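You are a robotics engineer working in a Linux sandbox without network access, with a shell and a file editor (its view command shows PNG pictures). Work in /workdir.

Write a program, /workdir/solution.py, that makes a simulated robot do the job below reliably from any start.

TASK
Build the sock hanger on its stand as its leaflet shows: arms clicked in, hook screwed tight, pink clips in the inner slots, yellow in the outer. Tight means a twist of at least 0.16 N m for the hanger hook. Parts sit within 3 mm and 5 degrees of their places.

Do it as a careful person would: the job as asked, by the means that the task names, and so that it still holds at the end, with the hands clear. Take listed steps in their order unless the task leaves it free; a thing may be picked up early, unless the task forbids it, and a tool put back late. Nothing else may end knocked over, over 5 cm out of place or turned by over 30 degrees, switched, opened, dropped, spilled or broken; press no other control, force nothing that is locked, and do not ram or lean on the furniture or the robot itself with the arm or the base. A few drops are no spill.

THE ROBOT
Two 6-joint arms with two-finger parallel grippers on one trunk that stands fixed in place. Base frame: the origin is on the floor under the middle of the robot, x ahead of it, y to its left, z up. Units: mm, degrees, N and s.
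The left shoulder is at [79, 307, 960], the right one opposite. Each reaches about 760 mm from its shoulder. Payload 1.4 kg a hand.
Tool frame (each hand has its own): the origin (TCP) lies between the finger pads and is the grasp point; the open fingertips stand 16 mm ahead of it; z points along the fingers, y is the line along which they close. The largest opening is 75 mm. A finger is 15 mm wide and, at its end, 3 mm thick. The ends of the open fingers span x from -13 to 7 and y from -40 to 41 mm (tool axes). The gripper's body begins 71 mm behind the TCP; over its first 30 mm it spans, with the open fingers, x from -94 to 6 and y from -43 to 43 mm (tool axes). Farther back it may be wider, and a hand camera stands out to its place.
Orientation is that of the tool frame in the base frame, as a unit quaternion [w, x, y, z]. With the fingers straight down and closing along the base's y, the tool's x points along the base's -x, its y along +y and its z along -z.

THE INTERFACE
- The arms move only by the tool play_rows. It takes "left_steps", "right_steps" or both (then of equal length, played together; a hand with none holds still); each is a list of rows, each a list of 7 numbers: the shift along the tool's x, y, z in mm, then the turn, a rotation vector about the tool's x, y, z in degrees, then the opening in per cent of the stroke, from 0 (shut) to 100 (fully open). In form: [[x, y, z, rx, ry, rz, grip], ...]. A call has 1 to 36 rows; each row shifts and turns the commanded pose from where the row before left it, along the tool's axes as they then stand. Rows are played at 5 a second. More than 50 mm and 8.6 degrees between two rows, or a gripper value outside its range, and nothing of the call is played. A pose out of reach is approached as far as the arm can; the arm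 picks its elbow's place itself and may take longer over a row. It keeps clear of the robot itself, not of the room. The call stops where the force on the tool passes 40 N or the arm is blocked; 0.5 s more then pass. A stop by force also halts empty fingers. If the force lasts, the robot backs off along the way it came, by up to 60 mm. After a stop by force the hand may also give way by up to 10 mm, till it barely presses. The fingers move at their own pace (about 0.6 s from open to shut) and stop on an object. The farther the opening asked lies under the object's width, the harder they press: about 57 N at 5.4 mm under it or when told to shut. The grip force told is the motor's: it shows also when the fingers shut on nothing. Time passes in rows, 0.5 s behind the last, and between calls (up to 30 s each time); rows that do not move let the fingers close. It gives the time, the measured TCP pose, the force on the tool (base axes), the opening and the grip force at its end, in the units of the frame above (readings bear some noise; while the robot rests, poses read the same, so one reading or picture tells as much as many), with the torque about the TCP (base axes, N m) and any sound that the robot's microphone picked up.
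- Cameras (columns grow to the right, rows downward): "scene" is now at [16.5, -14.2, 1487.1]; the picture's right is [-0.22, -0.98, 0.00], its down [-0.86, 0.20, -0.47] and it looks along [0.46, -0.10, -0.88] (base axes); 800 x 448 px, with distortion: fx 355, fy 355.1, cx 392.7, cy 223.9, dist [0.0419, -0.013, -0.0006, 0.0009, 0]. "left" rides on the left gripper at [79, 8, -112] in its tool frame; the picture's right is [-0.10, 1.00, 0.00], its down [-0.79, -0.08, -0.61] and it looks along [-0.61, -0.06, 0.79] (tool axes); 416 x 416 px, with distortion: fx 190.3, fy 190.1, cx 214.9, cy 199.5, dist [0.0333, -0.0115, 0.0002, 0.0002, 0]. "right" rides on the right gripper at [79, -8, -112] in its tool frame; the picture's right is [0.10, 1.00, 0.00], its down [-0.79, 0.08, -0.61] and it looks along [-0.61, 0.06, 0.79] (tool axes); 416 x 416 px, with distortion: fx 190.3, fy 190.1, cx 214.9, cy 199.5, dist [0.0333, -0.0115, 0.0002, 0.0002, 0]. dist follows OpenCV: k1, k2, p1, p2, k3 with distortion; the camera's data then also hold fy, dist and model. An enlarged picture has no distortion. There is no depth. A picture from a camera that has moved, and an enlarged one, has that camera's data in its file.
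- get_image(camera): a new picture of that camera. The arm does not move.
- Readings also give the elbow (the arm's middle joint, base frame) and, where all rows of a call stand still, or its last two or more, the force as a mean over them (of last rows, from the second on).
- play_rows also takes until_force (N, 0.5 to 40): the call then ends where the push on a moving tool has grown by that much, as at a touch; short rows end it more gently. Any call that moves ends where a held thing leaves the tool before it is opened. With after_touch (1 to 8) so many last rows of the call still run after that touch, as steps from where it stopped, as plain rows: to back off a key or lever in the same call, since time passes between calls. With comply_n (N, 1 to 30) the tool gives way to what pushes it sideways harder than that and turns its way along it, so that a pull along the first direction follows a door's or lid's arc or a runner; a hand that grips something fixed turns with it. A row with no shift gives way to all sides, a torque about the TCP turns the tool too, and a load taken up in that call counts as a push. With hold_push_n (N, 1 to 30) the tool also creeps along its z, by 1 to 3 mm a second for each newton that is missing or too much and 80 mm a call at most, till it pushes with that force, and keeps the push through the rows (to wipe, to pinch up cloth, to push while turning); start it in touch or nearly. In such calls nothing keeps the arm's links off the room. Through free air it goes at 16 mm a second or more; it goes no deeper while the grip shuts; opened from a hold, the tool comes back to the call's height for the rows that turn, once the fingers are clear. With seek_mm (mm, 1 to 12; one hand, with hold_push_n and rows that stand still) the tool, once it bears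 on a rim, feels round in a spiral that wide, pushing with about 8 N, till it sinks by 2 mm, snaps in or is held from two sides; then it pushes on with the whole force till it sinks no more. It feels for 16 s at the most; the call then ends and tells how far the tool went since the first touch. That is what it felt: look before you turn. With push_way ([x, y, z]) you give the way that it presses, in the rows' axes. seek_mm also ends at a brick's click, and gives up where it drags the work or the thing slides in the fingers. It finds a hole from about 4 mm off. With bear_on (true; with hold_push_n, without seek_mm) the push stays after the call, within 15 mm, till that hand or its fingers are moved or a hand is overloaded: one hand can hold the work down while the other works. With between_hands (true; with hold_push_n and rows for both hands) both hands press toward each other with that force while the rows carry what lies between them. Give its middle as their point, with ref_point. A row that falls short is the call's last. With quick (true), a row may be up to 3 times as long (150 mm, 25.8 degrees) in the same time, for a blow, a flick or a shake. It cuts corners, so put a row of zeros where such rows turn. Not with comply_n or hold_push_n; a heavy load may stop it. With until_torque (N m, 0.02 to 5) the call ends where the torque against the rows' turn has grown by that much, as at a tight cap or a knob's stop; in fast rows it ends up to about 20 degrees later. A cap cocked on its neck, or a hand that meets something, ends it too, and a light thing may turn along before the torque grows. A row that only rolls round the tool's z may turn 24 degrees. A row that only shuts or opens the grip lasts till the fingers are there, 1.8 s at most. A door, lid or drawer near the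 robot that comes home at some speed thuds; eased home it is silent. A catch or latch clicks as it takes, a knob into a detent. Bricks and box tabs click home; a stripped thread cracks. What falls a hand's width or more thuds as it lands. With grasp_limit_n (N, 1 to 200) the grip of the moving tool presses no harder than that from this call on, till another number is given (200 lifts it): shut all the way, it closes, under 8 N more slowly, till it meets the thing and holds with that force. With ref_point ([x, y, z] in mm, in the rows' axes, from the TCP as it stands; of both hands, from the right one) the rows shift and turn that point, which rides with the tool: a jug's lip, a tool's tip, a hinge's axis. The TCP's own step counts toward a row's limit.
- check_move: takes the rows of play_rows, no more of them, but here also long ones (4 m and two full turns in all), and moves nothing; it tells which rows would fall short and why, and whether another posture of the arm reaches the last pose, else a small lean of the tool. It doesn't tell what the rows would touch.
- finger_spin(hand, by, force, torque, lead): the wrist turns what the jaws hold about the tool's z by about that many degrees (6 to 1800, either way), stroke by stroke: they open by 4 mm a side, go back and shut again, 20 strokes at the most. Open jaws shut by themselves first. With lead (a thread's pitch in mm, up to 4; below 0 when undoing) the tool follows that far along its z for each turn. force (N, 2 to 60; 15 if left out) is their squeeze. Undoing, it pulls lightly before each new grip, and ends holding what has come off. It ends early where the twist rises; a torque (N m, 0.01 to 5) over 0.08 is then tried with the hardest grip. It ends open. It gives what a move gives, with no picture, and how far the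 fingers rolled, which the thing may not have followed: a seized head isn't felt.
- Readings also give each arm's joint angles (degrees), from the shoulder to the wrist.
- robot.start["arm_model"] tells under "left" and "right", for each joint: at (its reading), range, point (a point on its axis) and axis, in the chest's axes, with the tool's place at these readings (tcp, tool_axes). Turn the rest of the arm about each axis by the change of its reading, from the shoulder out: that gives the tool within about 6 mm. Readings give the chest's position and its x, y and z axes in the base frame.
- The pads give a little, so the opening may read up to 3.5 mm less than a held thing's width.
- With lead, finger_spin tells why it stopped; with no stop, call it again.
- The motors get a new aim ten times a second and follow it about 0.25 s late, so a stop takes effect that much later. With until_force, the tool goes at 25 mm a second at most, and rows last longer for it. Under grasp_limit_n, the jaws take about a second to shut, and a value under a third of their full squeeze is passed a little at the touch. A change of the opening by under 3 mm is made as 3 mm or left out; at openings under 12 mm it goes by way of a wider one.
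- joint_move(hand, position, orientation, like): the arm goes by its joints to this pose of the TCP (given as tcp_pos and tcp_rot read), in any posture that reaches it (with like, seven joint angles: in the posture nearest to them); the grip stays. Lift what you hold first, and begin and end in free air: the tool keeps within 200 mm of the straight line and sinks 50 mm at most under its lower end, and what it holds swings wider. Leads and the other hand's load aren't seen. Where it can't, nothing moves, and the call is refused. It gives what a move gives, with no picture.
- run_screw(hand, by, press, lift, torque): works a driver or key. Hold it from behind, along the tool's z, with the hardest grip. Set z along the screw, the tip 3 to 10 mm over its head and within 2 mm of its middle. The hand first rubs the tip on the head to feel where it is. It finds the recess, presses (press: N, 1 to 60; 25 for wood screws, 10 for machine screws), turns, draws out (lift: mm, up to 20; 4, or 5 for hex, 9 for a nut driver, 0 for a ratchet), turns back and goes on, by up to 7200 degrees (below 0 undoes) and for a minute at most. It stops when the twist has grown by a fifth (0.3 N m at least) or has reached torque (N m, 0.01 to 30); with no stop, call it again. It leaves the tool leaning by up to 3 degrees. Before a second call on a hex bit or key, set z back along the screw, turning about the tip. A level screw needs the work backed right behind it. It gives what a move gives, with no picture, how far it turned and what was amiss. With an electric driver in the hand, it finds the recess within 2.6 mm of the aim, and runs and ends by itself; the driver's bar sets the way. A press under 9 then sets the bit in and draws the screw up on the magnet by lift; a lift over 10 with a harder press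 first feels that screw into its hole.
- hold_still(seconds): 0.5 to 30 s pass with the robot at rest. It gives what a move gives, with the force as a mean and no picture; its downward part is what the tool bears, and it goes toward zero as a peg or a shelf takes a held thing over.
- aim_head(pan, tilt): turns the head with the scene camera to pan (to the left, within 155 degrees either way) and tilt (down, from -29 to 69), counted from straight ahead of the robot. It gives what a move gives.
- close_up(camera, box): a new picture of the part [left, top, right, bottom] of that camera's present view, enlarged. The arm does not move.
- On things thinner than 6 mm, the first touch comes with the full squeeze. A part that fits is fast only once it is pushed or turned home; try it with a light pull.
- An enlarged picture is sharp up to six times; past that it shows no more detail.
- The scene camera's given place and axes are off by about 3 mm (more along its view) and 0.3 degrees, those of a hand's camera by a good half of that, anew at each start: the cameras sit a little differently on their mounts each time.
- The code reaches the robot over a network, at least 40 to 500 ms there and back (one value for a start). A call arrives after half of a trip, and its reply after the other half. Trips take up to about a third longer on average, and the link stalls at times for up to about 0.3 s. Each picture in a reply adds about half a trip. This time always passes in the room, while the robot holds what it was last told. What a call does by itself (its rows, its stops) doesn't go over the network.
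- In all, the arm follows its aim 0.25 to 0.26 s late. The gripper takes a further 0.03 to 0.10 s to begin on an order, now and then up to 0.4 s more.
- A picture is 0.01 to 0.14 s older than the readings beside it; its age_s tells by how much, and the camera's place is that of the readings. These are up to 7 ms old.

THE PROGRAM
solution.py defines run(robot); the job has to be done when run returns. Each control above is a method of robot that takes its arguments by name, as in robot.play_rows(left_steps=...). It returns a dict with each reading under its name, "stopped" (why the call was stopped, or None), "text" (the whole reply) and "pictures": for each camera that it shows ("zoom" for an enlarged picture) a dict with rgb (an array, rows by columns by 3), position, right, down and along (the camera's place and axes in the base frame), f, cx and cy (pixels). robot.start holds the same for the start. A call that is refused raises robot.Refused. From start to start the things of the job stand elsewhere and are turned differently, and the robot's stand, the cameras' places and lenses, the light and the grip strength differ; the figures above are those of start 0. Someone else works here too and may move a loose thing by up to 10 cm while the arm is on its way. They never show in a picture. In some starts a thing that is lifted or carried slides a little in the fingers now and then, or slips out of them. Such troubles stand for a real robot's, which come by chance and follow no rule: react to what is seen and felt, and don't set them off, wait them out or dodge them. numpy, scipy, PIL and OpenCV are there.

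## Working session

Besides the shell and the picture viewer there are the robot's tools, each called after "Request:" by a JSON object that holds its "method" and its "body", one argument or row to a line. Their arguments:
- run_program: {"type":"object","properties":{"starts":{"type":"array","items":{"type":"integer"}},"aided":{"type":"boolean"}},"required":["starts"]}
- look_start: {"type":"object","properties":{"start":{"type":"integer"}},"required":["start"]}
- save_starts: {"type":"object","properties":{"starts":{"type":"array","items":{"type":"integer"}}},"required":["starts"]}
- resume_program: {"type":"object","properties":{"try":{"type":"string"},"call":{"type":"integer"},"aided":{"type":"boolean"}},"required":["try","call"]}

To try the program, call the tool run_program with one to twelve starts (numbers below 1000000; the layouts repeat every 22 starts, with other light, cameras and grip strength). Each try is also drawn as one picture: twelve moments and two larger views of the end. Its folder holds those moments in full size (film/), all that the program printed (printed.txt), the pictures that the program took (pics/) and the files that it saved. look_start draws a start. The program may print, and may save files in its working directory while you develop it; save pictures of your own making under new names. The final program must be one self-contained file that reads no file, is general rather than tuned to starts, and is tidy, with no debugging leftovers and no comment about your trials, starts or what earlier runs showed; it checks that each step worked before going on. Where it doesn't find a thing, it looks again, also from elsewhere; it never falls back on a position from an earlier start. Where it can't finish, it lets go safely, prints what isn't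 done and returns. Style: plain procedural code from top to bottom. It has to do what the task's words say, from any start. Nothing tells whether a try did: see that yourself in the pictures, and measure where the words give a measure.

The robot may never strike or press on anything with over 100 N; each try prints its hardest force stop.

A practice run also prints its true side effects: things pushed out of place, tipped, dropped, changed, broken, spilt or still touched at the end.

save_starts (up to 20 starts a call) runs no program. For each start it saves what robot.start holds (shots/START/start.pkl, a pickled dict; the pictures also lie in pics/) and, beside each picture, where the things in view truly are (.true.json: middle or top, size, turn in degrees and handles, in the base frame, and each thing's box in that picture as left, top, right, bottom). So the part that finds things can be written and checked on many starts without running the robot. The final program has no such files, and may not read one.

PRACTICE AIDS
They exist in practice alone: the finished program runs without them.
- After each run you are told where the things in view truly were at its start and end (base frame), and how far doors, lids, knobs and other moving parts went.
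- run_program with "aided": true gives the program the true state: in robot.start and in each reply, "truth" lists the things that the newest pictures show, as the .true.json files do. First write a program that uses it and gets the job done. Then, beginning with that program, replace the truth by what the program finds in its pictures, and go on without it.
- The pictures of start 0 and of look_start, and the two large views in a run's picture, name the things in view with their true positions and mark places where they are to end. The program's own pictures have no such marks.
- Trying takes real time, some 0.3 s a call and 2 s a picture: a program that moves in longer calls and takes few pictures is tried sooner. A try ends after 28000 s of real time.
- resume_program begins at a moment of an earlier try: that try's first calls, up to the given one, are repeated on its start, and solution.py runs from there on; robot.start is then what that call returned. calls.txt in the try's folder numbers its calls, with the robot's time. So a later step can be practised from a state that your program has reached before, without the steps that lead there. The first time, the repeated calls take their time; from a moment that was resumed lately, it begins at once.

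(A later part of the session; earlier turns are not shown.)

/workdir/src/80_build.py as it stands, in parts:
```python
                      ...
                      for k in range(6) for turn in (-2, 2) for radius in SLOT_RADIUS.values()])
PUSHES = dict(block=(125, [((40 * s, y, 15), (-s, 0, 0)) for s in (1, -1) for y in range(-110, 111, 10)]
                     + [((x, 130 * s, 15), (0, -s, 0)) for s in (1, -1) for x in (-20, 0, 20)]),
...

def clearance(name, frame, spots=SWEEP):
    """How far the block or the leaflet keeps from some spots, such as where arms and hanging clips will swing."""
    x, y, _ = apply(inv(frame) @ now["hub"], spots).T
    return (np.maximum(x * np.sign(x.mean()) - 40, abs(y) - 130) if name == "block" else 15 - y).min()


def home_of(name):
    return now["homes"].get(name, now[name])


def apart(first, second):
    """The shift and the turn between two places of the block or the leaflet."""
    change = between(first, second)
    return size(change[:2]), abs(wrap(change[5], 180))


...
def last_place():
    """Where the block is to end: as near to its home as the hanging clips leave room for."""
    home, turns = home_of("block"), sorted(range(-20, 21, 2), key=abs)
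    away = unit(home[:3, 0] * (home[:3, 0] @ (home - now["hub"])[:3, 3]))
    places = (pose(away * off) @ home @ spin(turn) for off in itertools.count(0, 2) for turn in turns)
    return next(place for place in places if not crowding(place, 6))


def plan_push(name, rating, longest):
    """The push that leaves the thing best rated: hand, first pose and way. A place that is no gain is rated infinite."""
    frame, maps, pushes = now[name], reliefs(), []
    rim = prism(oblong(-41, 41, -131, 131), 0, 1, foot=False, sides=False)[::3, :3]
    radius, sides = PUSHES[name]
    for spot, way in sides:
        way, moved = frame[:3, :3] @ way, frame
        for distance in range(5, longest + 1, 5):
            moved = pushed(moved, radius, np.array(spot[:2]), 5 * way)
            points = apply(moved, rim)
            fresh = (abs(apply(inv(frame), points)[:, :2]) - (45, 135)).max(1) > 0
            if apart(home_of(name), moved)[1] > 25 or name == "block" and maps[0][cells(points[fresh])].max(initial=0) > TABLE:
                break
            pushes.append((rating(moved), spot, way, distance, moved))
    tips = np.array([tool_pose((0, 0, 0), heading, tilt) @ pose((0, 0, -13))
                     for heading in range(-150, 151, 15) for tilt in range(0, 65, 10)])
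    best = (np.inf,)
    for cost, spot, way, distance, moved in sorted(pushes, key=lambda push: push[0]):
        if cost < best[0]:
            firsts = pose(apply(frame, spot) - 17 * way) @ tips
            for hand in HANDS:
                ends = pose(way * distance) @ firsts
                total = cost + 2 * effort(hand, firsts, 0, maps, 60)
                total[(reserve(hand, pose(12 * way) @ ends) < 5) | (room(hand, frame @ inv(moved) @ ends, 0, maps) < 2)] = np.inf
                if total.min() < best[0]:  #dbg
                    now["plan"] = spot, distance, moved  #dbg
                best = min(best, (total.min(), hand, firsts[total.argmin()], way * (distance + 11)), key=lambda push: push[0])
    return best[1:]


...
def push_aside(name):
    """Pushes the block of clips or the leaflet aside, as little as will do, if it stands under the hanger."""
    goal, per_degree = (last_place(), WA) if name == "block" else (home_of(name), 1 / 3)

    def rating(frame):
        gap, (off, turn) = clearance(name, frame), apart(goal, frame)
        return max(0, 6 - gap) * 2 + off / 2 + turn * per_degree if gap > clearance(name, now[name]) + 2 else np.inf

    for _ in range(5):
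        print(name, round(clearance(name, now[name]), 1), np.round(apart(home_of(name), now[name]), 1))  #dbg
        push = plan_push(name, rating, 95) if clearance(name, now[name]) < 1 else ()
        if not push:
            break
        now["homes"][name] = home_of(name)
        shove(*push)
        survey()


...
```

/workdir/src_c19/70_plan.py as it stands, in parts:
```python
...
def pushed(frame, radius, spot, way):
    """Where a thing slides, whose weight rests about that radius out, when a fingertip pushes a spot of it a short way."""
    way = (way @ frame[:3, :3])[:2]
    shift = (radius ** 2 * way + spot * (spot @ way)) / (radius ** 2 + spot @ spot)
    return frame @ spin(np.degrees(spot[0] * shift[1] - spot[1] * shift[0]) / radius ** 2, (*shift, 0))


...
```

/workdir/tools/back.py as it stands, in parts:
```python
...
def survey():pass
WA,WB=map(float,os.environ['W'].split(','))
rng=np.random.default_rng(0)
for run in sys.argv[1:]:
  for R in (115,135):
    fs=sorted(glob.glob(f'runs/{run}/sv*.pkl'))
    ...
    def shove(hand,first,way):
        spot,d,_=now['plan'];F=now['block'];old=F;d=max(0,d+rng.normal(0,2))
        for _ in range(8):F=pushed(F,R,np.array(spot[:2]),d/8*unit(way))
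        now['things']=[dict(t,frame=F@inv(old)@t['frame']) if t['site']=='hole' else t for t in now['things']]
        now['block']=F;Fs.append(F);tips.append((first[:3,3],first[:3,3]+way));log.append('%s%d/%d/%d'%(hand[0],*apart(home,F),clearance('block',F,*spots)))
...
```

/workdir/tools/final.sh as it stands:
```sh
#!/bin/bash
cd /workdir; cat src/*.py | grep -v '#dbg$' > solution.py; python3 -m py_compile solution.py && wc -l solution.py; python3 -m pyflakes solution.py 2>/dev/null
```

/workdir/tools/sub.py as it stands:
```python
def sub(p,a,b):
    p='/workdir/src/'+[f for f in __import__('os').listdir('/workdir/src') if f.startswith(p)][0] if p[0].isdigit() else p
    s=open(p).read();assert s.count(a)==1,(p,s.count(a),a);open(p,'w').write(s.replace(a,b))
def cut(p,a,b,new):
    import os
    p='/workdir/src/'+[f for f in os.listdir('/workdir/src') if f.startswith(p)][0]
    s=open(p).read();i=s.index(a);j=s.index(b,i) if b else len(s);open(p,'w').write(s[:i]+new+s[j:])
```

```bash
cd /workdir && python3 - <<'EOF'
import sys; sys.path.insert(0,'tools')
from sub import *
cut('80','PUSHES = dict(','def clearance(','''# Spot, way and the radius that sets how readily the thing turns; pushed near one end, the block pivots about the other.
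PUSHES = dict(block=[((40 * s, y, 15), (-s, 0, 0), max(72, np.sqrt(140 * abs(y)))) for s in (1, -1) for y in range(-110, 111, 10)]
              + [((x, 130 * s, 15), (0, -s, 0), 110) for s in (1, -1) for x in (-20, 0, 20)],
              leaflet=[((x, height * np.tan(np.pi / 6), height), (0, 1, 0), 115)
                       for x in range(-160, 161, 20) for height in (35, 70)])


''')
sub('80','''    radius, sides = PUSHES[name]
    for spot, way in sides:
''','''    for spot, way, radius in PUSHES[name]:
''')
sub('80','''    goal, per_degree = (last_place(), WA) if name == "block" else (home_of(name), 1 / 3)

''','')
sub('80','apart(goal, frame)\n        return max(0, 6 - gap) * 2 + off / 2 + turn * per_degree','apart(home_of(name), frame)\n        return max(0, 6 - gap) * 2 + off / 2 + turn / 3')
sub('80','(1, WB)','(1, 3)')
EOF
python3 - <<'EOF'
s=open('/workdir/tools/back.py').read()
s=s.replace("WA,WB=map(float,os.environ['W'].split(','))\n","").replace("for R in (115,135)","for R in (0.92,1.08)").replace("R==115","R<1").replace("pushed(F,R,","pushed(F,R*max(65,np.sqrt(140*abs(spot[1]))),")
open('/workdir/tools/back.py','w').write(s)
EOF
(OMP_NUM_THREADS=1 python3 -u tools/back.py 061_start149 061_start152 061_start144 061_start150 061_start147 061_start148 062_start161 062_start163 062_start156 062_start164 > /tmp/wa.txt 2>&1 &); OMP_NUM_THREADS=1 python3 -u tools/back.py 062_start162 059_start140 056_start118 046_start52 059_start142; sleep 5; cat /tmp/wa.txt
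```

```text
062_start162 0.92 r49/23/-14 r68/21/7 | r94/9/47 r61/4/15 r53/5/13 r49/7/9 r43/9/4
062_start162 1.08 r57/20/-3 r64/17/5 | r91/9/44 r56/2/12 r72/7/30 r58/12/14 r50/13/13 r48/13/11 r46/14/9
059_start140 0.92 l41/19/-18 r65/16/7 | r92/4/46 r61/10/13 r50/11/11 r45/9/5
059_start140 1.08 l46/15/-11 r66/13/10 | r56/10/8 r85/0/41 r58/7/13 r52/8/12 r49/9/8 r46/10/5
056_start118 0.92 r52/24/-11 r68/18/9 | r59/15/10 r80/5/36 r57/5/13 r52/5/12 r49/6/10 r45/8/6
056_start118 1.08 r61/21/0 r68/19/9 | r60/16/10 r91/6/47 r54/5/10 r48/6/9 r44/7/5
046_start52 0.92 l48/22/-13 r70/19/11 | r58/14/10 r80/4/36 r58/5/13 r51/6/11 r49/7/10 r45/9/6
046_start52 1.08 l55/19/-3 r61/17/4 | r81/10/34 r53/1/10 r75/6/34 r58/11/15 r52/11/14 r49/12/11 r47/13/9 r45/13/8
059_start142 0.92 r45/21/-35 r105/21/8 | r87/12/14 r76/7/11 l72/6/11 r67/4/10 r66/4/10 l63/3/6
059_start142 1.08 r52/17/-30 r99/17/7 | r80/11/10 r67/7/4 l67/6/5
061_start149 0.92 r49/6/10 | r36/2/9
061_start149 1.08 r50/5/10 | r38/1/10
061_start152 0.92 l44/11/6 |
061_start152 1.08 l47/9/7 | r34/13/7
061_start144 0.92 l45/5/10 |
061_start144 1.08 l42/4/5 |
061_start150 0.92 r13/5/4 |
061_start150 1.08 r15/5/5 |
061_start147 0.92 r15/0/4 |
061_start147 1.08 r10/0/0 r14/0/4 |
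061_start148 0.92 r6/2/3 |
061_start148 1.08 r7/2/4 |
062_start161 0.92 l7/2/4 |
062_start161 1.08 l7/2/4 |
062_start163 0.92 r10/4/7 |
062_start163 1.08 r12/3/8 |
062_start156 0.92 r6/2/9 |
062_start156 1.08 r8/2/12 |
062_start164 0.92 r50/23/-33 r110/23/7 | r94/16/13 l85/12/11 l83/11/11 r73/7/10 r70/5/10 r66/4/7
062_start164 1.08 r56/19/-28 r100/19/4 | r85/14/9 r74/11/4 l77/9/8 l72/8/7
```

```bash
cd /workdir && tools/final.sh && python3 tools/lint.py && sed -n '/making room for the hanger/,/^SETBACKS/p;/^def left_to_do/,$p' solution.py; grep -c "dbg\|\"plan\"" solution.py
```

```text
2439 solution.py
0
```

```bash
cd /workdir; python3 tools/lint.py; sed -n '/making room for the hanger/,/^SETBACKS/p;/^def left_to_do/,$p' solution.py
```

```text
unused {'run'}
long []
blank3 []
# ---------------------------------------------------------------- making room for the hanger, and tidying up

SWEEP = np.array([rot((0, 0, 60 * k + turn)) @ (radius, 0, 0)
                  for k in range(6) for turn in range(-17, 10, 2) for radius in (100, 120, 137)])
CLIP_TIPS = np.array([rot((0, 0, 60 * k + turn)) @ (radius + 5, 0, 0)
                      for k in range(6) for turn in (-2, 2) for radius in SLOT_RADIUS.values()])
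# Spot, way and the radius that sets how readily the thing turns; pushed near one end, the block pivots about the other.
PUSHES = dict(block=[((40 * s, y, 15), (-s, 0, 0), max(72, np.sqrt(140 * abs(y)))) for s in (1, -1) for y in range(-110, 111, 10)]
              + [((x, 130 * s, 15), (0, -s, 0), 110) for s in (1, -1) for x in (-20, 0, 20)],
              leaflet=[((x, height * np.tan(np.pi / 6), height), (0, 1, 0), 115)
                       for x in range(-160, 161, 20) for height in (35, 70)])


def clearance(name, frame, spots=SWEEP):
    """How far the block or the leaflet keeps from some spots, such as where arms and hanging clips will swing."""
    x, y, _ = apply(inv(frame) @ now["hub"], spots).T
    return (np.maximum(x * np.sign(x.mean()) - 40, abs(y) - 130) if name == "block" else 15 - y).min()


def home_of(name):
    return now["homes"].get(name, now[name])


def apart(first, second):
    """The shift and the turn between two places of the block or the leaflet."""
    change = between(first, second)
    return size(change[:2]), abs(wrap(change[5], 180))


def crowding(frame, gap):
    """Whether the block, standing so, comes nearer than that to a hanging clip."""
    return clearance("block", frame, CLIP_TIPS) < gap


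def last_place():
    """Where the block is to end: as near to its home as the hanging clips leave room for."""
    home, turns = home_of("block"), sorted(range(-20, 21, 2), key=abs)
    away = unit(home[:3, 0] * (home[:3, 0] @ (home - now["hub"])[:3, 3]))
    places = (pose(away * off) @ home @ spin(turn) for off in itertools.count(0, 2) for turn in turns)
    return next(place for place in places if not crowding(place, 6))


def plan_push(name, rating, longest):
    """The push that leaves the thing best rated: hand, first pose and way. A place that is no gain is rated infinite."""
    frame, maps, pushes = now[name], reliefs(), []
    rim = prism(oblong(-41, 41, -131, 131), 0, 1, foot=False, sides=False)[::3, :3]
    for spot, way, radius in PUSHES[name]:
        way, moved = frame[:3, :3] @ way, frame
        for distance in range(5, longest + 1, 5):
            moved = pushed(moved, radius, np.array(spot[:2]), 5 * way)
            points = apply(moved, rim)
            fresh = (abs(apply(inv(frame), points)[:, :2]) - (45, 135)).max(1) > 0
            if apart(home_of(name), moved)[1] > 25 or name == "block" and maps[0][cells(points[fresh])].max(initial=0) > TABLE:
                break
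            pushes.append((rating(moved), spot, way, distance, moved))
    tips = np.array([tool_pose((0, 0, 0), heading, tilt) @ pose((0, 0, -13))
                     for heading in range(-150, 151, 15) for tilt in range(0, 65, 10)])
    best = (np.inf,)
    for cost, spot, way, distance, moved in sorted(pushes, key=lambda push: push[0]):
        if cost < best[0]:
            firsts = pose(apply(frame, spot) - 17 * way) @ tips
            for hand in HANDS:
                ends = pose(way * distance) @ firsts
                total = cost + 2 * effort(hand, firsts, 0, maps, 60)
                total[(reserve(hand, pose(12 * way) @ ends) < 5) | (room(hand, frame @ inv(moved) @ ends, 0, maps) < 2)] = np.inf
                best = min(best, (total.min(), hand, firsts[total.argmin()], way * (distance + 11)), key=lambda push: push[0])
    return best[1:]


def shove(hand, first, way):
    """Pushes along the table with the shut fingertips."""
    approach(hand, raised(first, 25), 0)
    if move(hand, first, pace=10):
        move(hand, pose(way) @ first, pace=5, until_force=22)
    move(hand, pose(-10 * unit(way)) @ where(hand), pose(-10 * unit(way) + 60 * UP) @ where(hand), pace=20)


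def push_aside(name):
    """Pushes the block of clips or the leaflet aside, as little as will do, if it stands under the hanger."""
    def rating(frame):
        gap, (off, turn) = clearance(name, frame), apart(home_of(name), frame)
        return max(0, 6 - gap) * 2 + off / 2 + turn / 3 if gap > clearance(name, now[name]) + 2 else np.inf

    for _ in range(5):
        push = plan_push(name, rating, 95) if clearance(name, now[name]) < 1 else ()
        if not push:
            break
        now["homes"][name] = home_of(name)
        shove(*push)
        survey()


def block_astray():
    """Whether the block is still to be pushed toward its home, or off the hanging clips."""
    return now["strokes"] > 0 and (apart(home_of("block"), now["block"])[0] > 47 or crowding(now["block"], 3))


def push_back():
    """Gives the empty block a short stroke toward where it is to end."""
    goal = last_place()

    def miss(frame):
        return np.hypot(*np.multiply(apart(goal, frame), (1, 3)))

    def rating(frame):
        gain = miss(frame) < miss(now["block"]) - 1.5 or crowding(now["block"], 3)
        return miss(frame) if gain and not crowding(frame, 6) else np.inf

    push = plan_push("block", rating, 45)
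    now["strokes"] = now["strokes"] - 1 if push else 0
    if push:
        shove(*push)


# ---------------------------------------------------------------- the job

SETBACKS, SETBACKS_IN_A_ROW, MOVES, PRESSES = 15, 8, 70, 16
def left_to_do():
    missing = {kind: sum((kind, k) not in now["built"] for k in range(count)) for kind, count in COUNTS.items()}
    undone = ["%d %s part(s) not in place" % (count, kind) for kind, count in missing.items() if count]
    return undone + ["hook not tight"] * int(now["tight"] < 2)


def next_step():
    """Does the first of the leaflet's steps that is still open; when none is, tidies up."""
    press_loose_arms()
    if not left_to_do():
        return straighten() if crooked() else push_back() if block_astray() else None
    push_aside("leaflet")
    push_aside("block")
    fetch_stranded()
    for kind in COUNTS:
        if open_goals(kind) or kind == "hook" and now["tight"] < 2:
            while open_goals(kind):
                move_ = choose(kind)
                if not move_:
                    return bring(*clearing_move(kind))
                bring(*move_)
            return screw_tight() if kind == "hook" else None


def attempt(step):
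    """Tells whether a step went through."""
    try:
        step()
    except Exception as trouble:
        print("Setback:", trouble)
        return False
    return True


def build():
    """Goes from step to step. After each step or setback the hands are freed and the table is looked over anew."""
    setbacks = []
    while len(setbacks) < SETBACKS and setbacks.count(len(now["built"])) < SETBACKS_IN_A_ROW:
        seen = attempt(free_hands) and attempt(survey)
        if seen and not left_to_do() and not (loose_arm() or crooked() or block_astray()):
            return
        if not (seen and attempt(next_step)):
            setbacks.append(len(now["built"]))


def finish():
    """Frees the hands and tells what is not done."""
    undone = [] if any(attempt(free_hands) for _ in range(3)) else ["hands not clear"]
    undone += left_to_do() + ["an arm not heard to click in"] * (len(standing_arms()) > now["clicks"])
    print("Not done: " + ", ".join(undone) if undone else "The sock hanger is built.")
    for name in now["homes"]:
        off = apart(home_of(name), now[name])[0]
        if off > 50:
            print("Not back in its place: the %s, pushed %d mm aside to make room." % (name, off))


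def run(robot):
    start = robot.start
    now.update(robot=robot, reply=start, lens=start["pictures"], width={h: 75 for h in HANDS}, sights={h: [] for h in HANDS},
               errors={h: USUAL_ERRORS for h in HANDS}, slack={h: np.zeros(6) for h in HANDS},
               mount={h: inv(read_pose(start, h)) @ camera_pose(start["pictures"][h]) for h in HANDS},
               twist=0.0, tight=0, clicks=0, moves=0, nudges=0, strokes=12, views=0, holding=None, suspect=None,
               built={}, homes={}, things=[], shunned=[], missed=[], pressed=[])
    if any(attempt(get_ready) for _ in range(2)):
        build()
    finish()
```

```bash
cd /workdir; cp solution.py final_c20.py; cp -r src src_c20; df -h /workdir | tail -1
```

```text
/dev/vda        252G   49G   33G  61% /
```

Request:
{"method": "run_program", "body": {
  "starts": [176,177,178,179,180,182,183,184,185,186,193,196]
}}

```text
start 176: the program ran to its end; ended at 1697 s after 1118 calls; force stops 0; side effects: none; picture: runs/066_start176/film.png
truly, at the start (base frame, mm): hanger arm middle [307.0, 125.0, 738.0], turned -85.0 degrees; pink hanger clip middle [352.0, -205.0, 769.0], turned -112.0 degrees; yellow hanger clip middle [336.0, -246.0, 769.0], turned -112.0 degrees; hanger arm middle [355.0, 129.0, 738.0], turned -85.0 degrees; pink hanger clip middle [377.0, -262.0, 769.0], turned -112.0 degrees; yellow hanger clip middle [393.0, -221.0, 769.0], turned -112.0 degrees; hanger arm middle [402.0, 134.0, 738.0], turned -85.0 degrees; pink hanger clip middle [434.0, -237.0, 769.0], turned -112.0 degrees; yellow hanger clip middle [418.0, -278.0, 769.0], turned -112.0 degrees; hanger arm middle [450.0, 138.0, 738.0], turned -85.0 degrees; pink hanger clip middle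 [459.0, -294.0, 769.0], turned -112.0 degrees; yellow hanger clip middle [475.0, -253.0, 769.0], turned -112.0 degrees; hanger arm middle [498.0, 143.0, 738.0], turned -85.0 degrees; pink hanger clip middle [516.0, -270.0, 769.0], turned -112.0 degrees; yellow hanger clip middle [500.0, -311.0, 769.0], turned -112.0 degrees; hanger arm middle [546.0, 147.0, 738.0], turned -85.0 degrees
truly, at the end (base frame, mm): hanger arm middle [553.0, -146.0, 810.0], turned -90.0 degrees; pink hanger clip middle [622.0, -32.0, 788.0], turned -149.0 degrees; yellow hanger clip middle [557.0, 54.0, 788.0], turned -91.0 degrees; hanger arm middle [491.0, -31.0, 810.0], turned 150.0 degrees; pink hanger clip middle [556.0, 7.0, 788.0], turned -93.0 degrees; yellow hanger clip middle [664.0, -8.0, 788.0], turned -151.0 degrees; hanger arm middle [619.0, -110.0, 810.0], turned -30.0 degrees; pink hanger clip middle [489.0, -107.0, 788.0], turned -150.0 degrees; yellow hanger clip middle [663.0, -132.0, 788.0], turned -31.0 degrees; hanger arm middle [488.0, -105.0, 810.0], turned -151.0 degrees; pink hanger clip middle [555.0, -146.0, 788.0], turned -88.0 degrees; yellow hanger clip middle [554.0, -194.0, 788.0], turned -91.0 degrees; hanger arm middle [558.0, 5.0, 810.0], turned 89.0 degrees; pink hanger clip middle [489.0, -32.0, 788.0], turned -29.0 degrees; yellow hanger clip middle [446.0, -130.0, 788.0], turned -152.0 degrees; hanger arm middle [621.0, -34.0, 810.0], turned 29.0 degrees
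The sock hanger is built.

start 177: the program ran to its end; ended at 1856 s after 996 calls; force stops 0; side effects: none; picture: runs/066_start177/film.png
truly, at the start (base frame, mm): hanger arm middle [321.0, 73.0, 738.0], turned -43.0 degrees; pink hanger clip middle [418.0, -100.0, 769.0], turned -75.0 degrees; yellow hanger clip middle [429.0, -142.0, 769.0], turned -75.0 degrees; hanger arm middle [228.0, 293.0, 726.0], turned 33.0 degrees; pink hanger clip middle [472.0, -131.0, 769.0], turned -75.0 degrees; yellow hanger clip middle [460.0, -88.0, 769.0], turned -75.0 degrees; hanger arm middle [386.0, 144.0, 738.0], turned -43.0 degrees; pink hanger clip middle [503.0, -77.0, 769.0], turned -75.0 degrees; yellow hanger clip middle [514.0, -119.0, 769.0], turned -75.0 degrees; hanger arm middle [418.0, 179.0, 738.0], turned -43.0 degrees; pink hanger clip middle [557.0, -108.0, 769.0], turned -75.0 degrees; yellow hanger clip middle [545.0, -65.0, 769.0], turned -75.0 degrees; hanger arm middle [451.0, 214.0, 738.0], turned -43.0 degrees; pink hanger clip middle [588.0, -54.0, 769.0], turned -75.0 degrees; yellow hanger clip middle [599.0, -96.0, 769.0], turned -75.0 degrees; hanger arm middle [484.0, 250.0, 738.0], turned -43.0 degrees
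truly, at the end (base frame, mm): hanger arm middle [475.0, 77.0, 810.0], turned -164.0 degrees; pink hanger clip middle [621.0, 117.0, 788.0], turned -164.0 degrees; yellow hanger clip middle [669.0, 130.0, 788.0], turned 15.0 degrees; hanger arm middle [621.0, 115.0, 810.0], turned 16.0 degrees; pink hanger clip middle [494.0, 148.0, 788.0], turned -44.0 degrees; yellow hanger clip middle [638.0, 9.0, 788.0], turned -47.0 degrees; hanger arm middle [528.0, 23.0, 810.0], turned -104.0 degrees; pink hanger clip middle [566.0, 169.0, 788.0], turned -104.0 degrees; yellow hanger clip middle [578.0, 216.0, 788.0], turned -104.0 degrees; hanger arm middle [568.0, 169.0, 810.0], turned 76.0 degrees; pink hanger clip middle [476.0, 75.0, 788.0], turned -164.0 degrees; yellow hanger clip middle [429.0, 62.0, 788.0], turned -165.0 degrees; hanger arm middle [601.0, 42.0, 810.0], turned -44.0 degrees; pink hanger clip middle [603.0, 43.0, 788.0], turned -45.0 degrees; yellow hanger clip middle [458.0, 184.0, 788.0], turned -45.0 degrees; hanger arm middle [495.0, 150.0, 810.0], turned 135.0 degrees
The sock hanger is built.

start 178: the program ran to its end; ended at 2174 s after 1248 calls; force stops 1, the hardest at 44 N; side effects: none; picture: runs/066_start178/film.png
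truly, at the start (base frame, mm): hanger arm middle [368.0, -17.0, 738.0], turned -59.0 degrees; pink hanger clip middle [344.0, -191.0, 769.0], turned -97.0 degrees; yellow hanger clip middle [339.0, -235.0, 769.0], turned -97.0 degrees; hanger arm middle [409.0, 8.0, 738.0], turned -59.0 degrees; pink hanger clip middle [383.0, -240.0, 769.0], turned -97.0 degrees; yellow hanger clip middle [388.0, -196.0, 769.0], turned -97.0 degrees; hanger arm middle [450.0, 32.0, 738.0], turned -59.0 degrees; pink hanger clip middle [432.0, -202.0, 769.0], turned -97.0 degrees; yellow hanger clip middle [426.0, -246.0, 769.0], turned -97.0 degrees; hanger arm middle [491.0, 57.0, 738.0], turned -59.0 degrees; pink hanger clip middle [470.0, -251.0, 769.0], turned -97.0 degrees; yellow hanger clip middle [475.0, -207.0, 769.0], turned -97.0 degrees; hanger arm middle [532.0, 82.0, 738.0], turned -59.0 degrees; pink hanger clip middle [519.0, -213.0, 769.0], turned -97.0 degrees; yellow hanger clip middle [514.0, -256.0, 769.0], turned -97.0 degrees; hanger arm middle [574.0, 107.0, 738.0], turned -59.0 degrees
truly, at the end (base frame, mm): hanger arm middle [671.0, -33.0, 810.0], turned 31.0 degrees; pink hanger clip middle [604.0, 6.0, 788.0], turned -91.0 degrees; yellow hanger clip middle [496.0, -10.0, 788.0], turned -28.0 degrees; hanger arm middle [604.0, -146.0, 810.0], turned -89.0 degrees; pink hanger clip middle [540.0, -108.0, 788.0], turned -151.0 degrees; yellow hanger clip middle [605.0, 54.0, 788.0], turned -91.0 degrees; hanger arm middle [539.0, -107.0, 810.0], turned -150.0 degrees; pink hanger clip middle [607.0, -146.0, 788.0], turned -88.0 degrees; yellow hanger clip middle [497.0, -132.0, 788.0], turned 31.0 degrees; hanger arm middle [670.0, -108.0,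 810.0], turned -29.0 degrees; pink hanger clip middle [540.0, -32.0, 788.0], turned -29.0 degrees; yellow hanger clip middle [715.0, -130.0, 788.0], turned -30.0 degrees; hanger arm middle [540.0, -32.0, 810.0], turned 151.0 degrees; pink hanger clip middle [671.0, -106.0, 788.0], turned -29.0 degrees; yellow hanger clip middle [608.0, -195.0, 788.0], turned -89.0 degrees; hanger arm middle [607.0, 5.0, 810.0], turned 89.0 degrees
Setback: the yellow part is not where it was seen
Setback: the part sits so in the fingers that the hand cannot bring it to its place
The sock hanger is built.

start 179: the program ran to its end; ended at 1823 s after 1203 calls; force stops 0; side effects: none; picture: runs/066_start179/film.png
truly, at the start (base frame, mm): hanger arm middle [320.0, 313.0, 738.0], turned -117.0 degrees; pink hanger clip middle [308.0, -247.0, 769.0], turned -79.0 degrees; yellow hanger clip middle [316.0, -291.0, 769.0], turned -79.0 degrees; hanger arm middle [363.0, 291.0, 738.0], turned -117.0 degrees; pink hanger clip middle [360.0, -282.0, 769.0], turned -79.0 degrees; yellow hanger clip middle [352.0, -239.0, 769.0], turned -79.0 degrees; hanger arm middle [405.0, 269.0, 738.0], turned -117.0 degrees; pink hanger clip middle [395.0, -231.0, 769.0], turned -79.0 degrees; yellow hanger clip middle [403.0, -274.0, 769.0], turned -79.0 degrees; hanger arm middle [470.0, -55.0, 726.0], turned 122.0 degrees; pink hanger clip middle [446.0, -266.0, 769.0], turned -79.0 degrees; yellow hanger clip middle [438.0, -223.0, 769.0], turned -79.0 degrees; hanger arm middle [491.0, 225.0, 738.0], turned -117.0 degrees; pink hanger clip middle [481.0, -215.0, 769.0], turned -79.0 degrees; yellow hanger clip middle [489.0, -258.0, 769.0], turned -79.0 degrees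; hanger arm middle [533.0, 203.0, 738.0], turned -117.0 degrees
truly, at the end (base frame, mm): hanger arm middle [621.0, 17.0, 810.0], turned 31.0 degrees; pink hanger clip middle [554.0, 55.0, 788.0], turned -91.0 degrees; yellow hanger clip middle [448.0, -84.0, 788.0], turned 30.0 degrees; hanger arm middle [490.0, -57.0, 810.0], turned -149.0 degrees; pink hanger clip middle [621.0, 19.0, 788.0], turned 30.0 degrees; yellow hanger clip middle [554.0, 104.0, 788.0], turned -90.0 degrees; hanger arm middle [556.0, 56.0, 810.0], turned 90.0 degrees; pink hanger clip middle [556.0, -95.0, 788.0], turned -90.0 degrees; yellow hanger clip middle [662.0, 44.0, 788.0], turned 30.0 degrees; hanger arm middle [620.0, -58.0, 810.0], turned -30.0 degrees; pink hanger clip middle [490.0, -58.0, 788.0], turned -150.0 degrees; yellow hanger clip middle [663.0, -81.0, 788.0], turned -29.0 degrees; hanger arm middle [490.0, 19.0, 810.0], turned 150.0 degrees; pink hanger clip middle [621.0, -57.0, 788.0], turned -31.0 degrees; yellow hanger clip middle [556.0, -144.0, 788.0], turned -91.0 degrees; hanger arm middle [554.0, -95.0, 810.0], turned -90.0 degrees
The sock hanger is built.

start 180: the program ran to its end; ended at 1791 s after 962 calls; force stops 0; side effects: none; picture: runs/066_start180/film.png
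truly, at the start (base frame, mm): hanger arm middle [309.0, 266.0, 738.0], turned -102.0 degrees; pink hanger clip middle [278.0, -187.0, 769.0], turned -89.0 degrees; yellow hanger clip middle [279.0, -231.0, 769.0], turned -89.0 degrees; hanger arm middle [356.0, 256.0, 738.0], turned -102.0 degrees; pink hanger clip middle [323.0, -230.0, 769.0], turned -89.0 degrees; yellow hanger clip middle [322.0, -186.0, 769.0], turned -89.0 degrees; hanger arm middle [403.0, 246.0, 738.0], turned -102.0 degrees; pink hanger clip middle [366.0, -185.0, 769.0], turned -89.0 degrees; yellow hanger clip middle [367.0, -229.0, 769.0], turned -89.0 degrees; hanger arm middle [450.0, 236.0, 738.0], turned -102.0 degrees; pink hanger clip middle [411.0, -228.0, 769.0], turned -89.0 degrees; yellow hanger clip middle [410.0, -184.0, 769.0], turned -89.0 degrees; hanger arm middle [497.0, 226.0, 738.0], turned -102.0 degrees; pink hanger clip middle [454.0, -183.0, 769.0], turned -89.0 degrees; yellow hanger clip middle [455.0, -227.0, 769.0], turned -89.0 degrees; hanger arm middle [544.0, 216.0, 738.0], turned -102.0 degrees
truly, at the end (base frame, mm): hanger arm middle [507.0, 55.0, 810.0], turned 90.0 degrees; pink hanger clip middle [504.0, 55.0, 788.0], turned -90.0 degrees; yellow hanger clip middle [398.0, -84.0, 788.0], turned -152.0 degrees; hanger arm middle [504.0, -96.0, 810.0], turned -90.0 degrees; pink hanger clip middle [439.0, 17.0, 788.0], turned -29.0 degrees; yellow hanger clip middle [504.0, 104.0, 788.0], turned -91.0 degrees; hanger arm middle [571.0, 17.0, 810.0], turned 30.0 degrees; pink hanger clip middle [572.0, -57.0, 788.0], turned -31.0 degrees; yellow hanger clip middle [397.0, 41.0, 788.0], turned -30.0 degrees; hanger arm middle [440.0, 19.0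, 810.0], turned 150.0 degrees; pink hanger clip middle [441.0, -59.0, 788.0], turned -150.0 degrees; yellow hanger clip middle [613.0, 44.0, 788.0], turned -150.0 degrees; hanger arm middle [439.0, -57.0, 810.0], turned -150.0 degrees; pink hanger clip middle [571.0, 19.0, 788.0], turned -150.0 degrees; yellow hanger clip middle [615.0, -81.0, 788.0], turned -31.0 degrees; hanger arm middle [570.0, -59.0, 810.0], turned -30.0 degrees
The sock hanger is built.

start 182: the program ran to its end; ended at 1666 s after 1015 calls; force stops 0; side effects: none; picture: runs/066_start182/film.png
truly, at the start (base frame, mm): hanger arm middle [256.0, 144.0, 738.0], turned -107.0 degrees; pink hanger clip middle [345.0, -268.0, 769.0], turned -99.0 degrees; yellow hanger clip middle [339.0, -312.0, 769.0], turned -99.0 degrees; hanger arm middle [302.0, 130.0, 738.0], turned -107.0 degrees; pink hanger clip middle [382.0, -318.0, 769.0], turned -99.0 degrees; yellow hanger clip middle [389.0, -275.0, 769.0], turned -99.0 degrees; hanger arm middle [426.0, 278.0, 726.0], turned 170.0 degrees; pink hanger clip middle [432.0, -282.0, 769.0], turned -99.0 degrees; yellow hanger clip middle [426.0, -325.0, 769.0], turned -99.0 degrees; hanger arm middle [393.0, 102.0, 738.0], turned -107.0 degrees; pink hanger clip middle [469.0, -332.0, 769.0], turned -99.0 degrees; yellow hanger clip middle [476.0, -288.0, 769.0], turned -99.0 degrees; hanger arm middle [439.0, 88.0, 738.0], turned -107.0 degrees; pink hanger clip middle [519.0, -295.0, 769.0], turned -99.0 degrees; yellow hanger clip middle [512.0, -339.0, 769.0], turned -99.0 degrees; hanger arm middle [485.0, 73.0, 738.0], turned -107.0 degrees
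truly, at the end (base frame, mm): hanger arm middle [504.0, -146.0, 810.0], turned -90.0 degrees; pink hanger clip middle [505.0, 5.0, 788.0], turned -89.0 degrees; yellow hanger clip middle [506.0, -195.0, 788.0], turned -90.0 degrees; hanger arm middle [441.0, -31.0, 810.0], turned 150.0 degrees; pink hanger clip middle [571.0, -31.0, 788.0], turned -152.0 degrees; yellow hanger clip middle [398.0, -133.0, 788.0], turned -150.0 degrees; hanger arm middle [439.0, -107.0, 810.0], turned -150.0 degrees; pink hanger clip middle [439.0, -109.0, 788.0], turned -150.0 degrees; yellow hanger clip middle [397.0, -8.0, 788.0], turned -30.0 degrees; hanger arm middle [570.0, -109.0, 810.0], turned -30.0 degrees; pink hanger clip middle [571.0, -107.0, 788.0], turned -32.0 degrees; yellow hanger clip middle [504.0, 55.0, 788.0], turned -89.0 degrees; hanger arm middle [506.0, 5.0, 810.0], turned 90.0 degrees; pink hanger clip middle [506.0, -146.0, 788.0], turned -88.0 degrees; yellow hanger clip middle [612.0, -7.0, 788.0], turned -150.0 degrees; hanger arm middle [571.0, -34.0, 810.0], turned 30.0 degrees
The sock hanger is built.

start 183: the program ran to its end; ended at 2068 s after 1019 calls; force stops 0; side effects: none; picture: runs/066_start183/film.png
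truly, at the start (base frame, mm): hanger arm middle [244.0, 93.0, 738.0], turned -41.0 degrees; pink hanger clip middle [424.0, -115.0, 769.0], turned -68.0 degrees; yellow hanger clip middle [441.0, -156.0, 769.0], turned -68.0 degrees; hanger arm middle [275.0, 129.0, 738.0], turned -41.0 degrees; pink hanger clip middle [482.0, -139.0, 769.0], turned -68.0 degrees; yellow hanger clip middle [465.0, -99.0, 769.0], turned -68.0 degrees; hanger arm middle [307.0, 165.0, 738.0], turned -41.0 degrees; pink hanger clip middle [506.0, -82.0, 769.0], turned -68.0 degrees; yellow hanger clip middle [522.0, -123.0, 769.0], turned -68.0 degrees; hanger arm middle [338.0, 201.0, 738.0], turned -41.0 degrees; pink hanger clip middle [563.0, -106.0, 769.0], turned -68.0 degrees; yellow hanger clip middle [546.0, -65.0, 769.0], turned -68.0 degrees; hanger arm middle [370.0, 237.0, 738.0], turned -41.0 degrees; pink hanger clip middle [587.0, -48.0, 769.0], turned -68.0 degrees; yellow hanger clip middle [604.0, -89.0, 769.0], turned -68.0 degrees; hanger arm middle [402.0, 273.0, 738.0], turned -41.0 degrees
truly, at the end (base frame, mm): hanger arm middle [475.0, 78.0, 810.0], turned -165.0 degrees; pink hanger clip middle [622.0, 116.0, 788.0], turned 18.0 degrees; yellow hanger clip middle [669.0, 129.0, 788.0], turned 16.0 degrees; hanger arm middle [601.0, 42.0, 810.0], turned -45.0 degrees; pink hanger clip middle [495.0, 149.0, 788.0], turned -46.0 degrees; yellow hanger clip middle [579.0, 216.0, 788.0], turned -105.0 degrees; hanger arm middle [528.0, 23.0, 810.0], turned -104.0 degrees; pink hanger clip middle [567.0, 169.0, 788.0], turned -105.0 degrees; yellow hanger clip middle [637.0, 9.0, 788.0], turned -47.0 degrees; hanger arm middle [569.0, 168.0, 810.0],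 turned 75.0 degrees; pink hanger clip middle [602.0, 43.0, 788.0], turned -47.0 degrees; yellow hanger clip middle [428.0, 63.0, 788.0], turned 16.0 degrees; hanger arm middle [496.0, 150.0, 810.0], turned 135.0 degrees; pink hanger clip middle [474.0, 75.0, 788.0], turned 15.0 degrees; yellow hanger clip middle [517.0, -25.0, 788.0], turned -105.0 degrees; hanger arm middle [621.0, 114.0, 810.0], turned 15.0 degrees
The sock hanger is built.

start 184: the program ran to its end; ended at 2008 s after 1180 calls; force stops 0; side effects: none; picture: runs/066_start184/film.png
truly, at the start (base frame, mm): hanger arm middle [251.0, 63.0, 738.0], turned -104.0 degrees; pink hanger clip middle [376.0, -196.0, 769.0], turned -103.0 degrees; yellow hanger clip middle [366.0, -238.0, 769.0], turned -103.0 degrees; hanger arm middle [297.0, 51.0, 738.0], turned -104.0 degrees; pink hanger clip middle [408.0, -248.0, 769.0], turned -103.0 degrees; yellow hanger clip middle [419.0, -206.0, 769.0], turned -103.0 degrees; hanger arm middle [344.0, 39.0, 738.0], turned -104.0 degrees; pink hanger clip middle [461.0, -216.0, 769.0], turned -103.0 degrees; yellow hanger clip middle [451.0, -259.0, 769.0], turned -103.0 degrees; hanger arm middle [390.0, 27.0, 738.0], turned -104.0 degrees; pink hanger clip middle [494.0, -269.0, 769.0], turned -103.0 degrees; yellow hanger clip middle [504.0, -226.0, 769.0], turned -103.0 degrees; hanger arm middle [437.0, 15.0, 738.0], turned -104.0 degrees; pink hanger clip middle [547.0, -236.0, 769.0], turned -103.0 degrees; yellow hanger clip middle [537.0, -279.0, 769.0], turned -103.0 degrees; hanger arm middle [483.0, 3.0, 738.0], turned -104.0 degrees
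truly, at the end (base frame, mm): hanger arm middle [507.0, -44.0, 810.0], turned 89.0 degrees; pink hanger clip middle [505.0, -44.0, 788.0], turned -89.0 degrees; yellow hanger clip middle [398.0, -57.0, 788.0], turned -31.0 degrees; hanger arm middle [441.0, -80.0, 810.0], turned 149.0 degrees; pink hanger clip middle [572.0, -158.0, 788.0], turned -32.0 degrees; yellow hanger clip middle [397.0, -182.0, 788.0], turned -151.0 degrees; hanger arm middle [503.0, -195.0, 810.0], turned -90.0 degrees; pink hanger clip middle [571.0, -82.0, 788.0], turned -149.0 degrees; yellow hanger clip middle [506.0, 5.0, 788.0], turned -91.0 degrees; hanger arm middle [439.0, -156.0, 810.0], turned -151.0 degrees; pink hanger clip middle [439.0, -81.0, 788.0], turned -30.0 degrees; yellow hanger clip middle [505.0, -244.0, 788.0], turned -90.0 degrees; hanger arm middle [572.0, -84.0, 810.0], turned 30.0 degrees; pink hanger clip middle [506.0, -195.0, 788.0], turned -91.0 degrees; yellow hanger clip middle [613.0, -182.0, 788.0], turned -31.0 degrees; hanger arm middle [569.0, -160.0, 810.0], turned -31.0 degrees
The sock hanger is built.

start 185: the program ran to its end; ended at 1941 s after 1131 calls; force stops 0; side effects: none; picture: runs/066_start185/film.png
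truly, at the start (base frame, mm): hanger arm middle [294.0, 11.0, 738.0], turned -75.0 degrees; pink hanger clip middle [345.0, -304.0, 769.0], turned -68.0 degrees; yellow hanger clip middle [362.0, -344.0, 769.0], turned -68.0 degrees; hanger arm middle [341.0, 24.0, 738.0], turned -75.0 degrees; pink hanger clip middle [402.0, -328.0, 769.0], turned -68.0 degrees; yellow hanger clip middle [386.0, -287.0, 769.0], turned -68.0 degrees; hanger arm middle [387.0, 36.0, 738.0], turned -75.0 degrees; pink hanger clip middle [427.0, -271.0, 769.0], turned -68.0 degrees; yellow hanger clip middle [443.0, -312.0, 769.0], turned -68.0 degrees; hanger arm middle [433.0, 49.0, 738.0], turned -75.0 degrees; pink hanger clip middle [484.0, -295.0, 769.0], turned -68.0 degrees; yellow hanger clip middle [468.0, -254.0, 769.0], turned -68.0 degrees; hanger arm middle [480.0, 61.0, 738.0], turned -75.0 degrees; pink hanger clip middle [509.0, -238.0, 769.0], turned -68.0 degrees; yellow hanger clip middle [525.0, -279.0, 769.0], turned -68.0 degrees; hanger arm middle [526.0, 73.0, 738.0], turned -75.0 degrees
truly, at the end (base frame, mm): hanger arm middle [490.0, -31.0, 810.0], turned 150.0 degrees; pink hanger clip middle [621.0, -32.0, 788.0], turned -150.0 degrees; yellow hanger clip middle [554.0, 56.0, 788.0], turned -88.0 degrees; hanger arm middle [556.0, 6.0, 810.0], turned 90.0 degrees; pink hanger clip middle [491.0, -109.0, 788.0], turned 30.0 degrees; yellow hanger clip middle [557.0, -195.0, 788.0], turned -90.0 degrees; hanger arm middle [620.0, -108.0, 810.0], turned -29.0 degrees; pink hanger clip middle [557.0, -145.0, 788.0], turned 90.0 degrees; yellow hanger clip middle [663.0, -7.0, 788.0], turned 37.0 degrees; hanger arm middle [554.0, -145.0, 810.0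], turned -89.0 degrees; pink hanger clip middle [489.0, -33.0, 788.0], turned -30.0 degrees; yellow hanger clip middle [665.0, -131.0, 788.0], turned -31.0 degrees; hanger arm middle [489.0, -107.0, 810.0], turned -150.0 degrees; pink hanger clip middle [555.0, 7.0, 788.0], turned -88.0 degrees; yellow hanger clip middle [448.0, -133.0, 788.0], turned -150.0 degrees; hanger arm middle [621.0, -34.0, 810.0], turned 30.0 degrees
Setback: the hand's camera does not make out an arm's slot
Setback: the yellow part is not where it was seen
Setback: the part sits so in the fingers that the hand cannot bring it to its place
The sock hanger is built.

start 186: the program ran to its end; ended at 2829 s after 1358 calls; force stops 0; side effects: none; picture: runs/066_start186/film.png
truly, at the start (base frame, mm): hanger arm middle [447.0, 164.0, 738.0], turned -125.0 degrees; pink hanger clip middle [421.0, -89.0, 769.0], turned -160.0 degrees; yellow hanger clip middle [380.0, -105.0, 769.0], turned -160.0 degrees; hanger arm middle [486.0, 136.0, 738.0], turned -125.0 degrees; pink hanger clip middle [395.0, -146.0, 769.0], turned -160.0 degrees; yellow hanger clip middle [437.0, -131.0, 769.0], turned -160.0 degrees; hanger arm middle [526.0, 109.0, 738.0], turned -125.0 degrees; pink hanger clip middle [452.0, -172.0, 769.0], turned -160.0 degrees; yellow hanger clip middle [411.0, -187.0, 769.0], turned -160.0 degrees; hanger arm middle [565.0, 82.0, 738.0], turned -125.0 degrees; pink hanger clip middle [426.0, -228.0, 769.0], turned -160.0 degrees; yellow hanger clip middle [467.0, -213.0, 769.0], turned -160.0 degrees; hanger arm middle [605.0, 55.0, 738.0], turned -125.0 degrees; pink hanger clip middle [483.0, -254.0, 769.0], turned -160.0 degrees; yellow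 hanger clip middle [441.0, -270.0, 769.0], turned -160.0 degrees; hanger arm middle [644.0, 27.0, 738.0], turned -125.0 degrees
truly, at the end (base frame, mm): hanger arm middle [447.0, -103.0, 810.0], turned 165.0 degrees; pink hanger clip middle [447.0, -105.0, 788.0], turned 165.0 degrees; yellow hanger clip middle [487.0, -4.0, 788.0], turned -76.0 degrees; hanger arm middle [592.0, -144.0, 810.0], turned -15.0 degrees; pink hanger clip middle [541.0, -197.0, 788.0], turned 105.0 degrees; yellow hanger clip middle [641.0, -155.0, 788.0], turned 164.0 degrees; hanger arm middle [465.0, -176.0, 810.0], turned -135.0 degrees; pink hanger clip middle [573.0, -68.0, 788.0], turned -135.0 degrees; yellow hanger clip middle [608.0, -34.0, 788.0], turned -134.0 degrees; hanger arm middle [539.0, -197.0, 810.0], turned -74.0 degrees; pink hanger clip middle [499.0, -50.0, 788.0], turned 108.0 degrees; yellow hanger clip middle [554.0, -243.0, 788.0], turned -75.0 degrees; hanger arm middle [574.0, -71.0, 810.0], turned 45.0 degrees; pink hanger clip middle [467.0, -177.0, 788.0], turned -134.0 degrees; yellow hanger clip middle [432.0, -212.0, 788.0], turned -135.0 degrees; hanger arm middle [501.0, -50.0, 810.0], turned 105.0 degrees
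The sock hanger is built.
Not back in its place: the block, pushed 75 mm aside to make room.

start 193: the program ran to its end; ended at 1497 s after 1010 calls; force stops 0; side effects: none; picture: runs/066_start193/film.png
truly, at the start (base frame, mm): hanger arm middle [323.0, 101.0, 738.0], turned -96.0 degrees; pink hanger clip middle [408.0, -250.0, 769.0], turned -59.0 degrees; yellow hanger clip middle [430.0, -288.0, 769.0], turned -59.0 degrees; hanger arm middle [371.0, 96.0, 738.0], turned -96.0 degrees; pink hanger clip middle [468.0, -266.0, 769.0], turned -59.0 degrees; yellow hanger clip middle [446.0, -228.0, 769.0], turned -59.0 degrees; hanger arm middle [418.0, 91.0, 738.0], turned -96.0 degrees; pink hanger clip middle [483.0, -205.0, 769.0], turned -59.0 degrees; yellow hanger clip middle [506.0, -243.0, 769.0], turned -59.0 degrees; hanger arm middle [466.0, 85.0, 738.0], turned -96.0 degrees; pink hanger clip middle [544.0, -221.0, 769.0], turned -59.0 degrees; yellow hanger clip middle [521.0, -183.0, 769.0], turned -59.0 degrees; hanger arm middle [514.0, 80.0, 738.0], turned -96.0 degrees; pink hanger clip middle [559.0, -160.0, 769.0], turned -59.0 degrees; yellow hanger clip middle [582.0, -198.0, 769.0], turned -59.0 degrees; hanger arm middle [561.0, 75.0, 738.0], turned -96.0 degrees
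truly, at the end (base frame, mm): hanger arm middle [504.0, -146.0, 810.0], turned -90.0 degrees; pink hanger clip middle [571.0, -31.0, 788.0], turned 31.0 degrees; yellow hanger clip middle [614.0, -6.0, 788.0], turned 29.0 degrees; hanger arm middle [440.0, -32.0, 810.0], turned 151.0 degrees; pink hanger clip middle [439.0, -34.0, 788.0], turned -29.0 degrees; yellow hanger clip middle [395.0, -9.0, 788.0], turned -29.0 degrees; hanger arm middle [439.0, -107.0, 810.0], turned -150.0 degrees; pink hanger clip middle [440.0, -109.0, 788.0], turned -149.0 degrees; yellow hanger clip middle [504.0, 55.0, 788.0], turned -88.0 degrees; hanger arm middle [506.0, 5.0, 810.0], turned 90.0 degrees; pink hanger clip middle [504.0, 7.0, 788.0], turned -89.0 degrees; yellow hanger clip middle [507.0, -194.0, 788.0], turned -89.0 degrees; hanger arm middle [571.0, -33.0, 810.0], turned 30.0 degrees; pink hanger clip middle [572.0, -106.0, 788.0], turned -31.0 degrees; yellow hanger clip middle [614.0, -130.0, 788.0], turned -29.0 degrees; hanger arm middle [570.0, -108.0, 810.0], turned -29.0 degrees
The sock hanger is built.

start 196: the program ran to its end; ended at 1599 s after 1061 calls; force stops 0; side effects: none; picture: runs/066_start196/film.png
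truly, at the start (base frame, mm): hanger arm middle [289.0, 165.0, 738.0], turned -86.0 degrees; pink hanger clip middle [427.0, -204.0, 769.0], turned -61.0 degrees; yellow hanger clip middle [448.0, -243.0, 769.0], turned -61.0 degrees; hanger arm middle [337.0, 168.0, 738.0], turned -86.0 degrees; pink hanger clip middle [487.0, -221.0, 769.0], turned -61.0 degrees; yellow hanger clip middle [466.0, -183.0, 769.0], turned -61.0 degrees; hanger arm middle [385.0, 172.0, 738.0], turned -86.0 degrees; pink hanger clip middle [504.0, -162.0, 769.0], turned -61.0 degrees; yellow hanger clip middle [525.0, -200.0, 769.0], turned -61.0 degrees; hanger arm middle [433.0, 175.0, 738.0], turned -86.0 degrees; pink hanger clip middle [564.0, -179.0, 769.0], turned -61.0 degrees; yellow hanger clip middle [543.0, -140.0, 769.0], turned -61.0 degrees; hanger arm middle [481.0, 178.0, 738.0], turned -86.0 degrees; pink hanger clip middle [581.0, -119.0, 769.0], turned -61.0 degrees; yellow hanger clip middle [603.0, -158.0, 769.0], turned -61.0 degrees; hanger arm middle [529.0, 182.0, 738.0], turned -86.0 degrees
truly, at the end (base frame, mm): hanger arm middle [553.0, -95.0, 810.0], turned -90.0 degrees; pink hanger clip middle [622.0, 18.0, 788.0], turned -150.0 degrees; yellow hanger clip middle [448.0, 43.0, 788.0], turned -31.0 degrees; hanger arm middle [491.0, 20.0, 810.0], turned 149.0 degrees; pink hanger clip middle [490.0, 18.0, 788.0], turned -30.0 degrees; yellow hanger clip middle [663.0, 42.0, 788.0], turned -152.0 degrees; hanger arm middle [620.0, -59.0, 810.0], turned -30.0 degrees; pink hanger clip middle [556.0, 57.0, 788.0], turned -91.0 degrees; yellow hanger clip middle [663.0, -82.0, 788.0], turned -31.0 degrees; hanger arm middle [489.0, -56.0, 810.0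], turned -151.0 degrees; pink hanger clip middle [490.0, -57.0, 788.0], turned 29.0 degrees; yellow hanger clip middle [447.0, -82.0, 788.0], turned -150.0 degrees; hanger arm middle [558.0, 56.0, 810.0], turned 89.0 degrees; pink hanger clip middle [555.0, -97.0, 788.0], turned -89.0 degrees; yellow hanger clip middle [557.0, 105.0, 788.0], turned -91.0 degrees; hanger arm middle [622.0, 16.0, 810.0], turned 30.0 degrees
The sock hanger is built.
```

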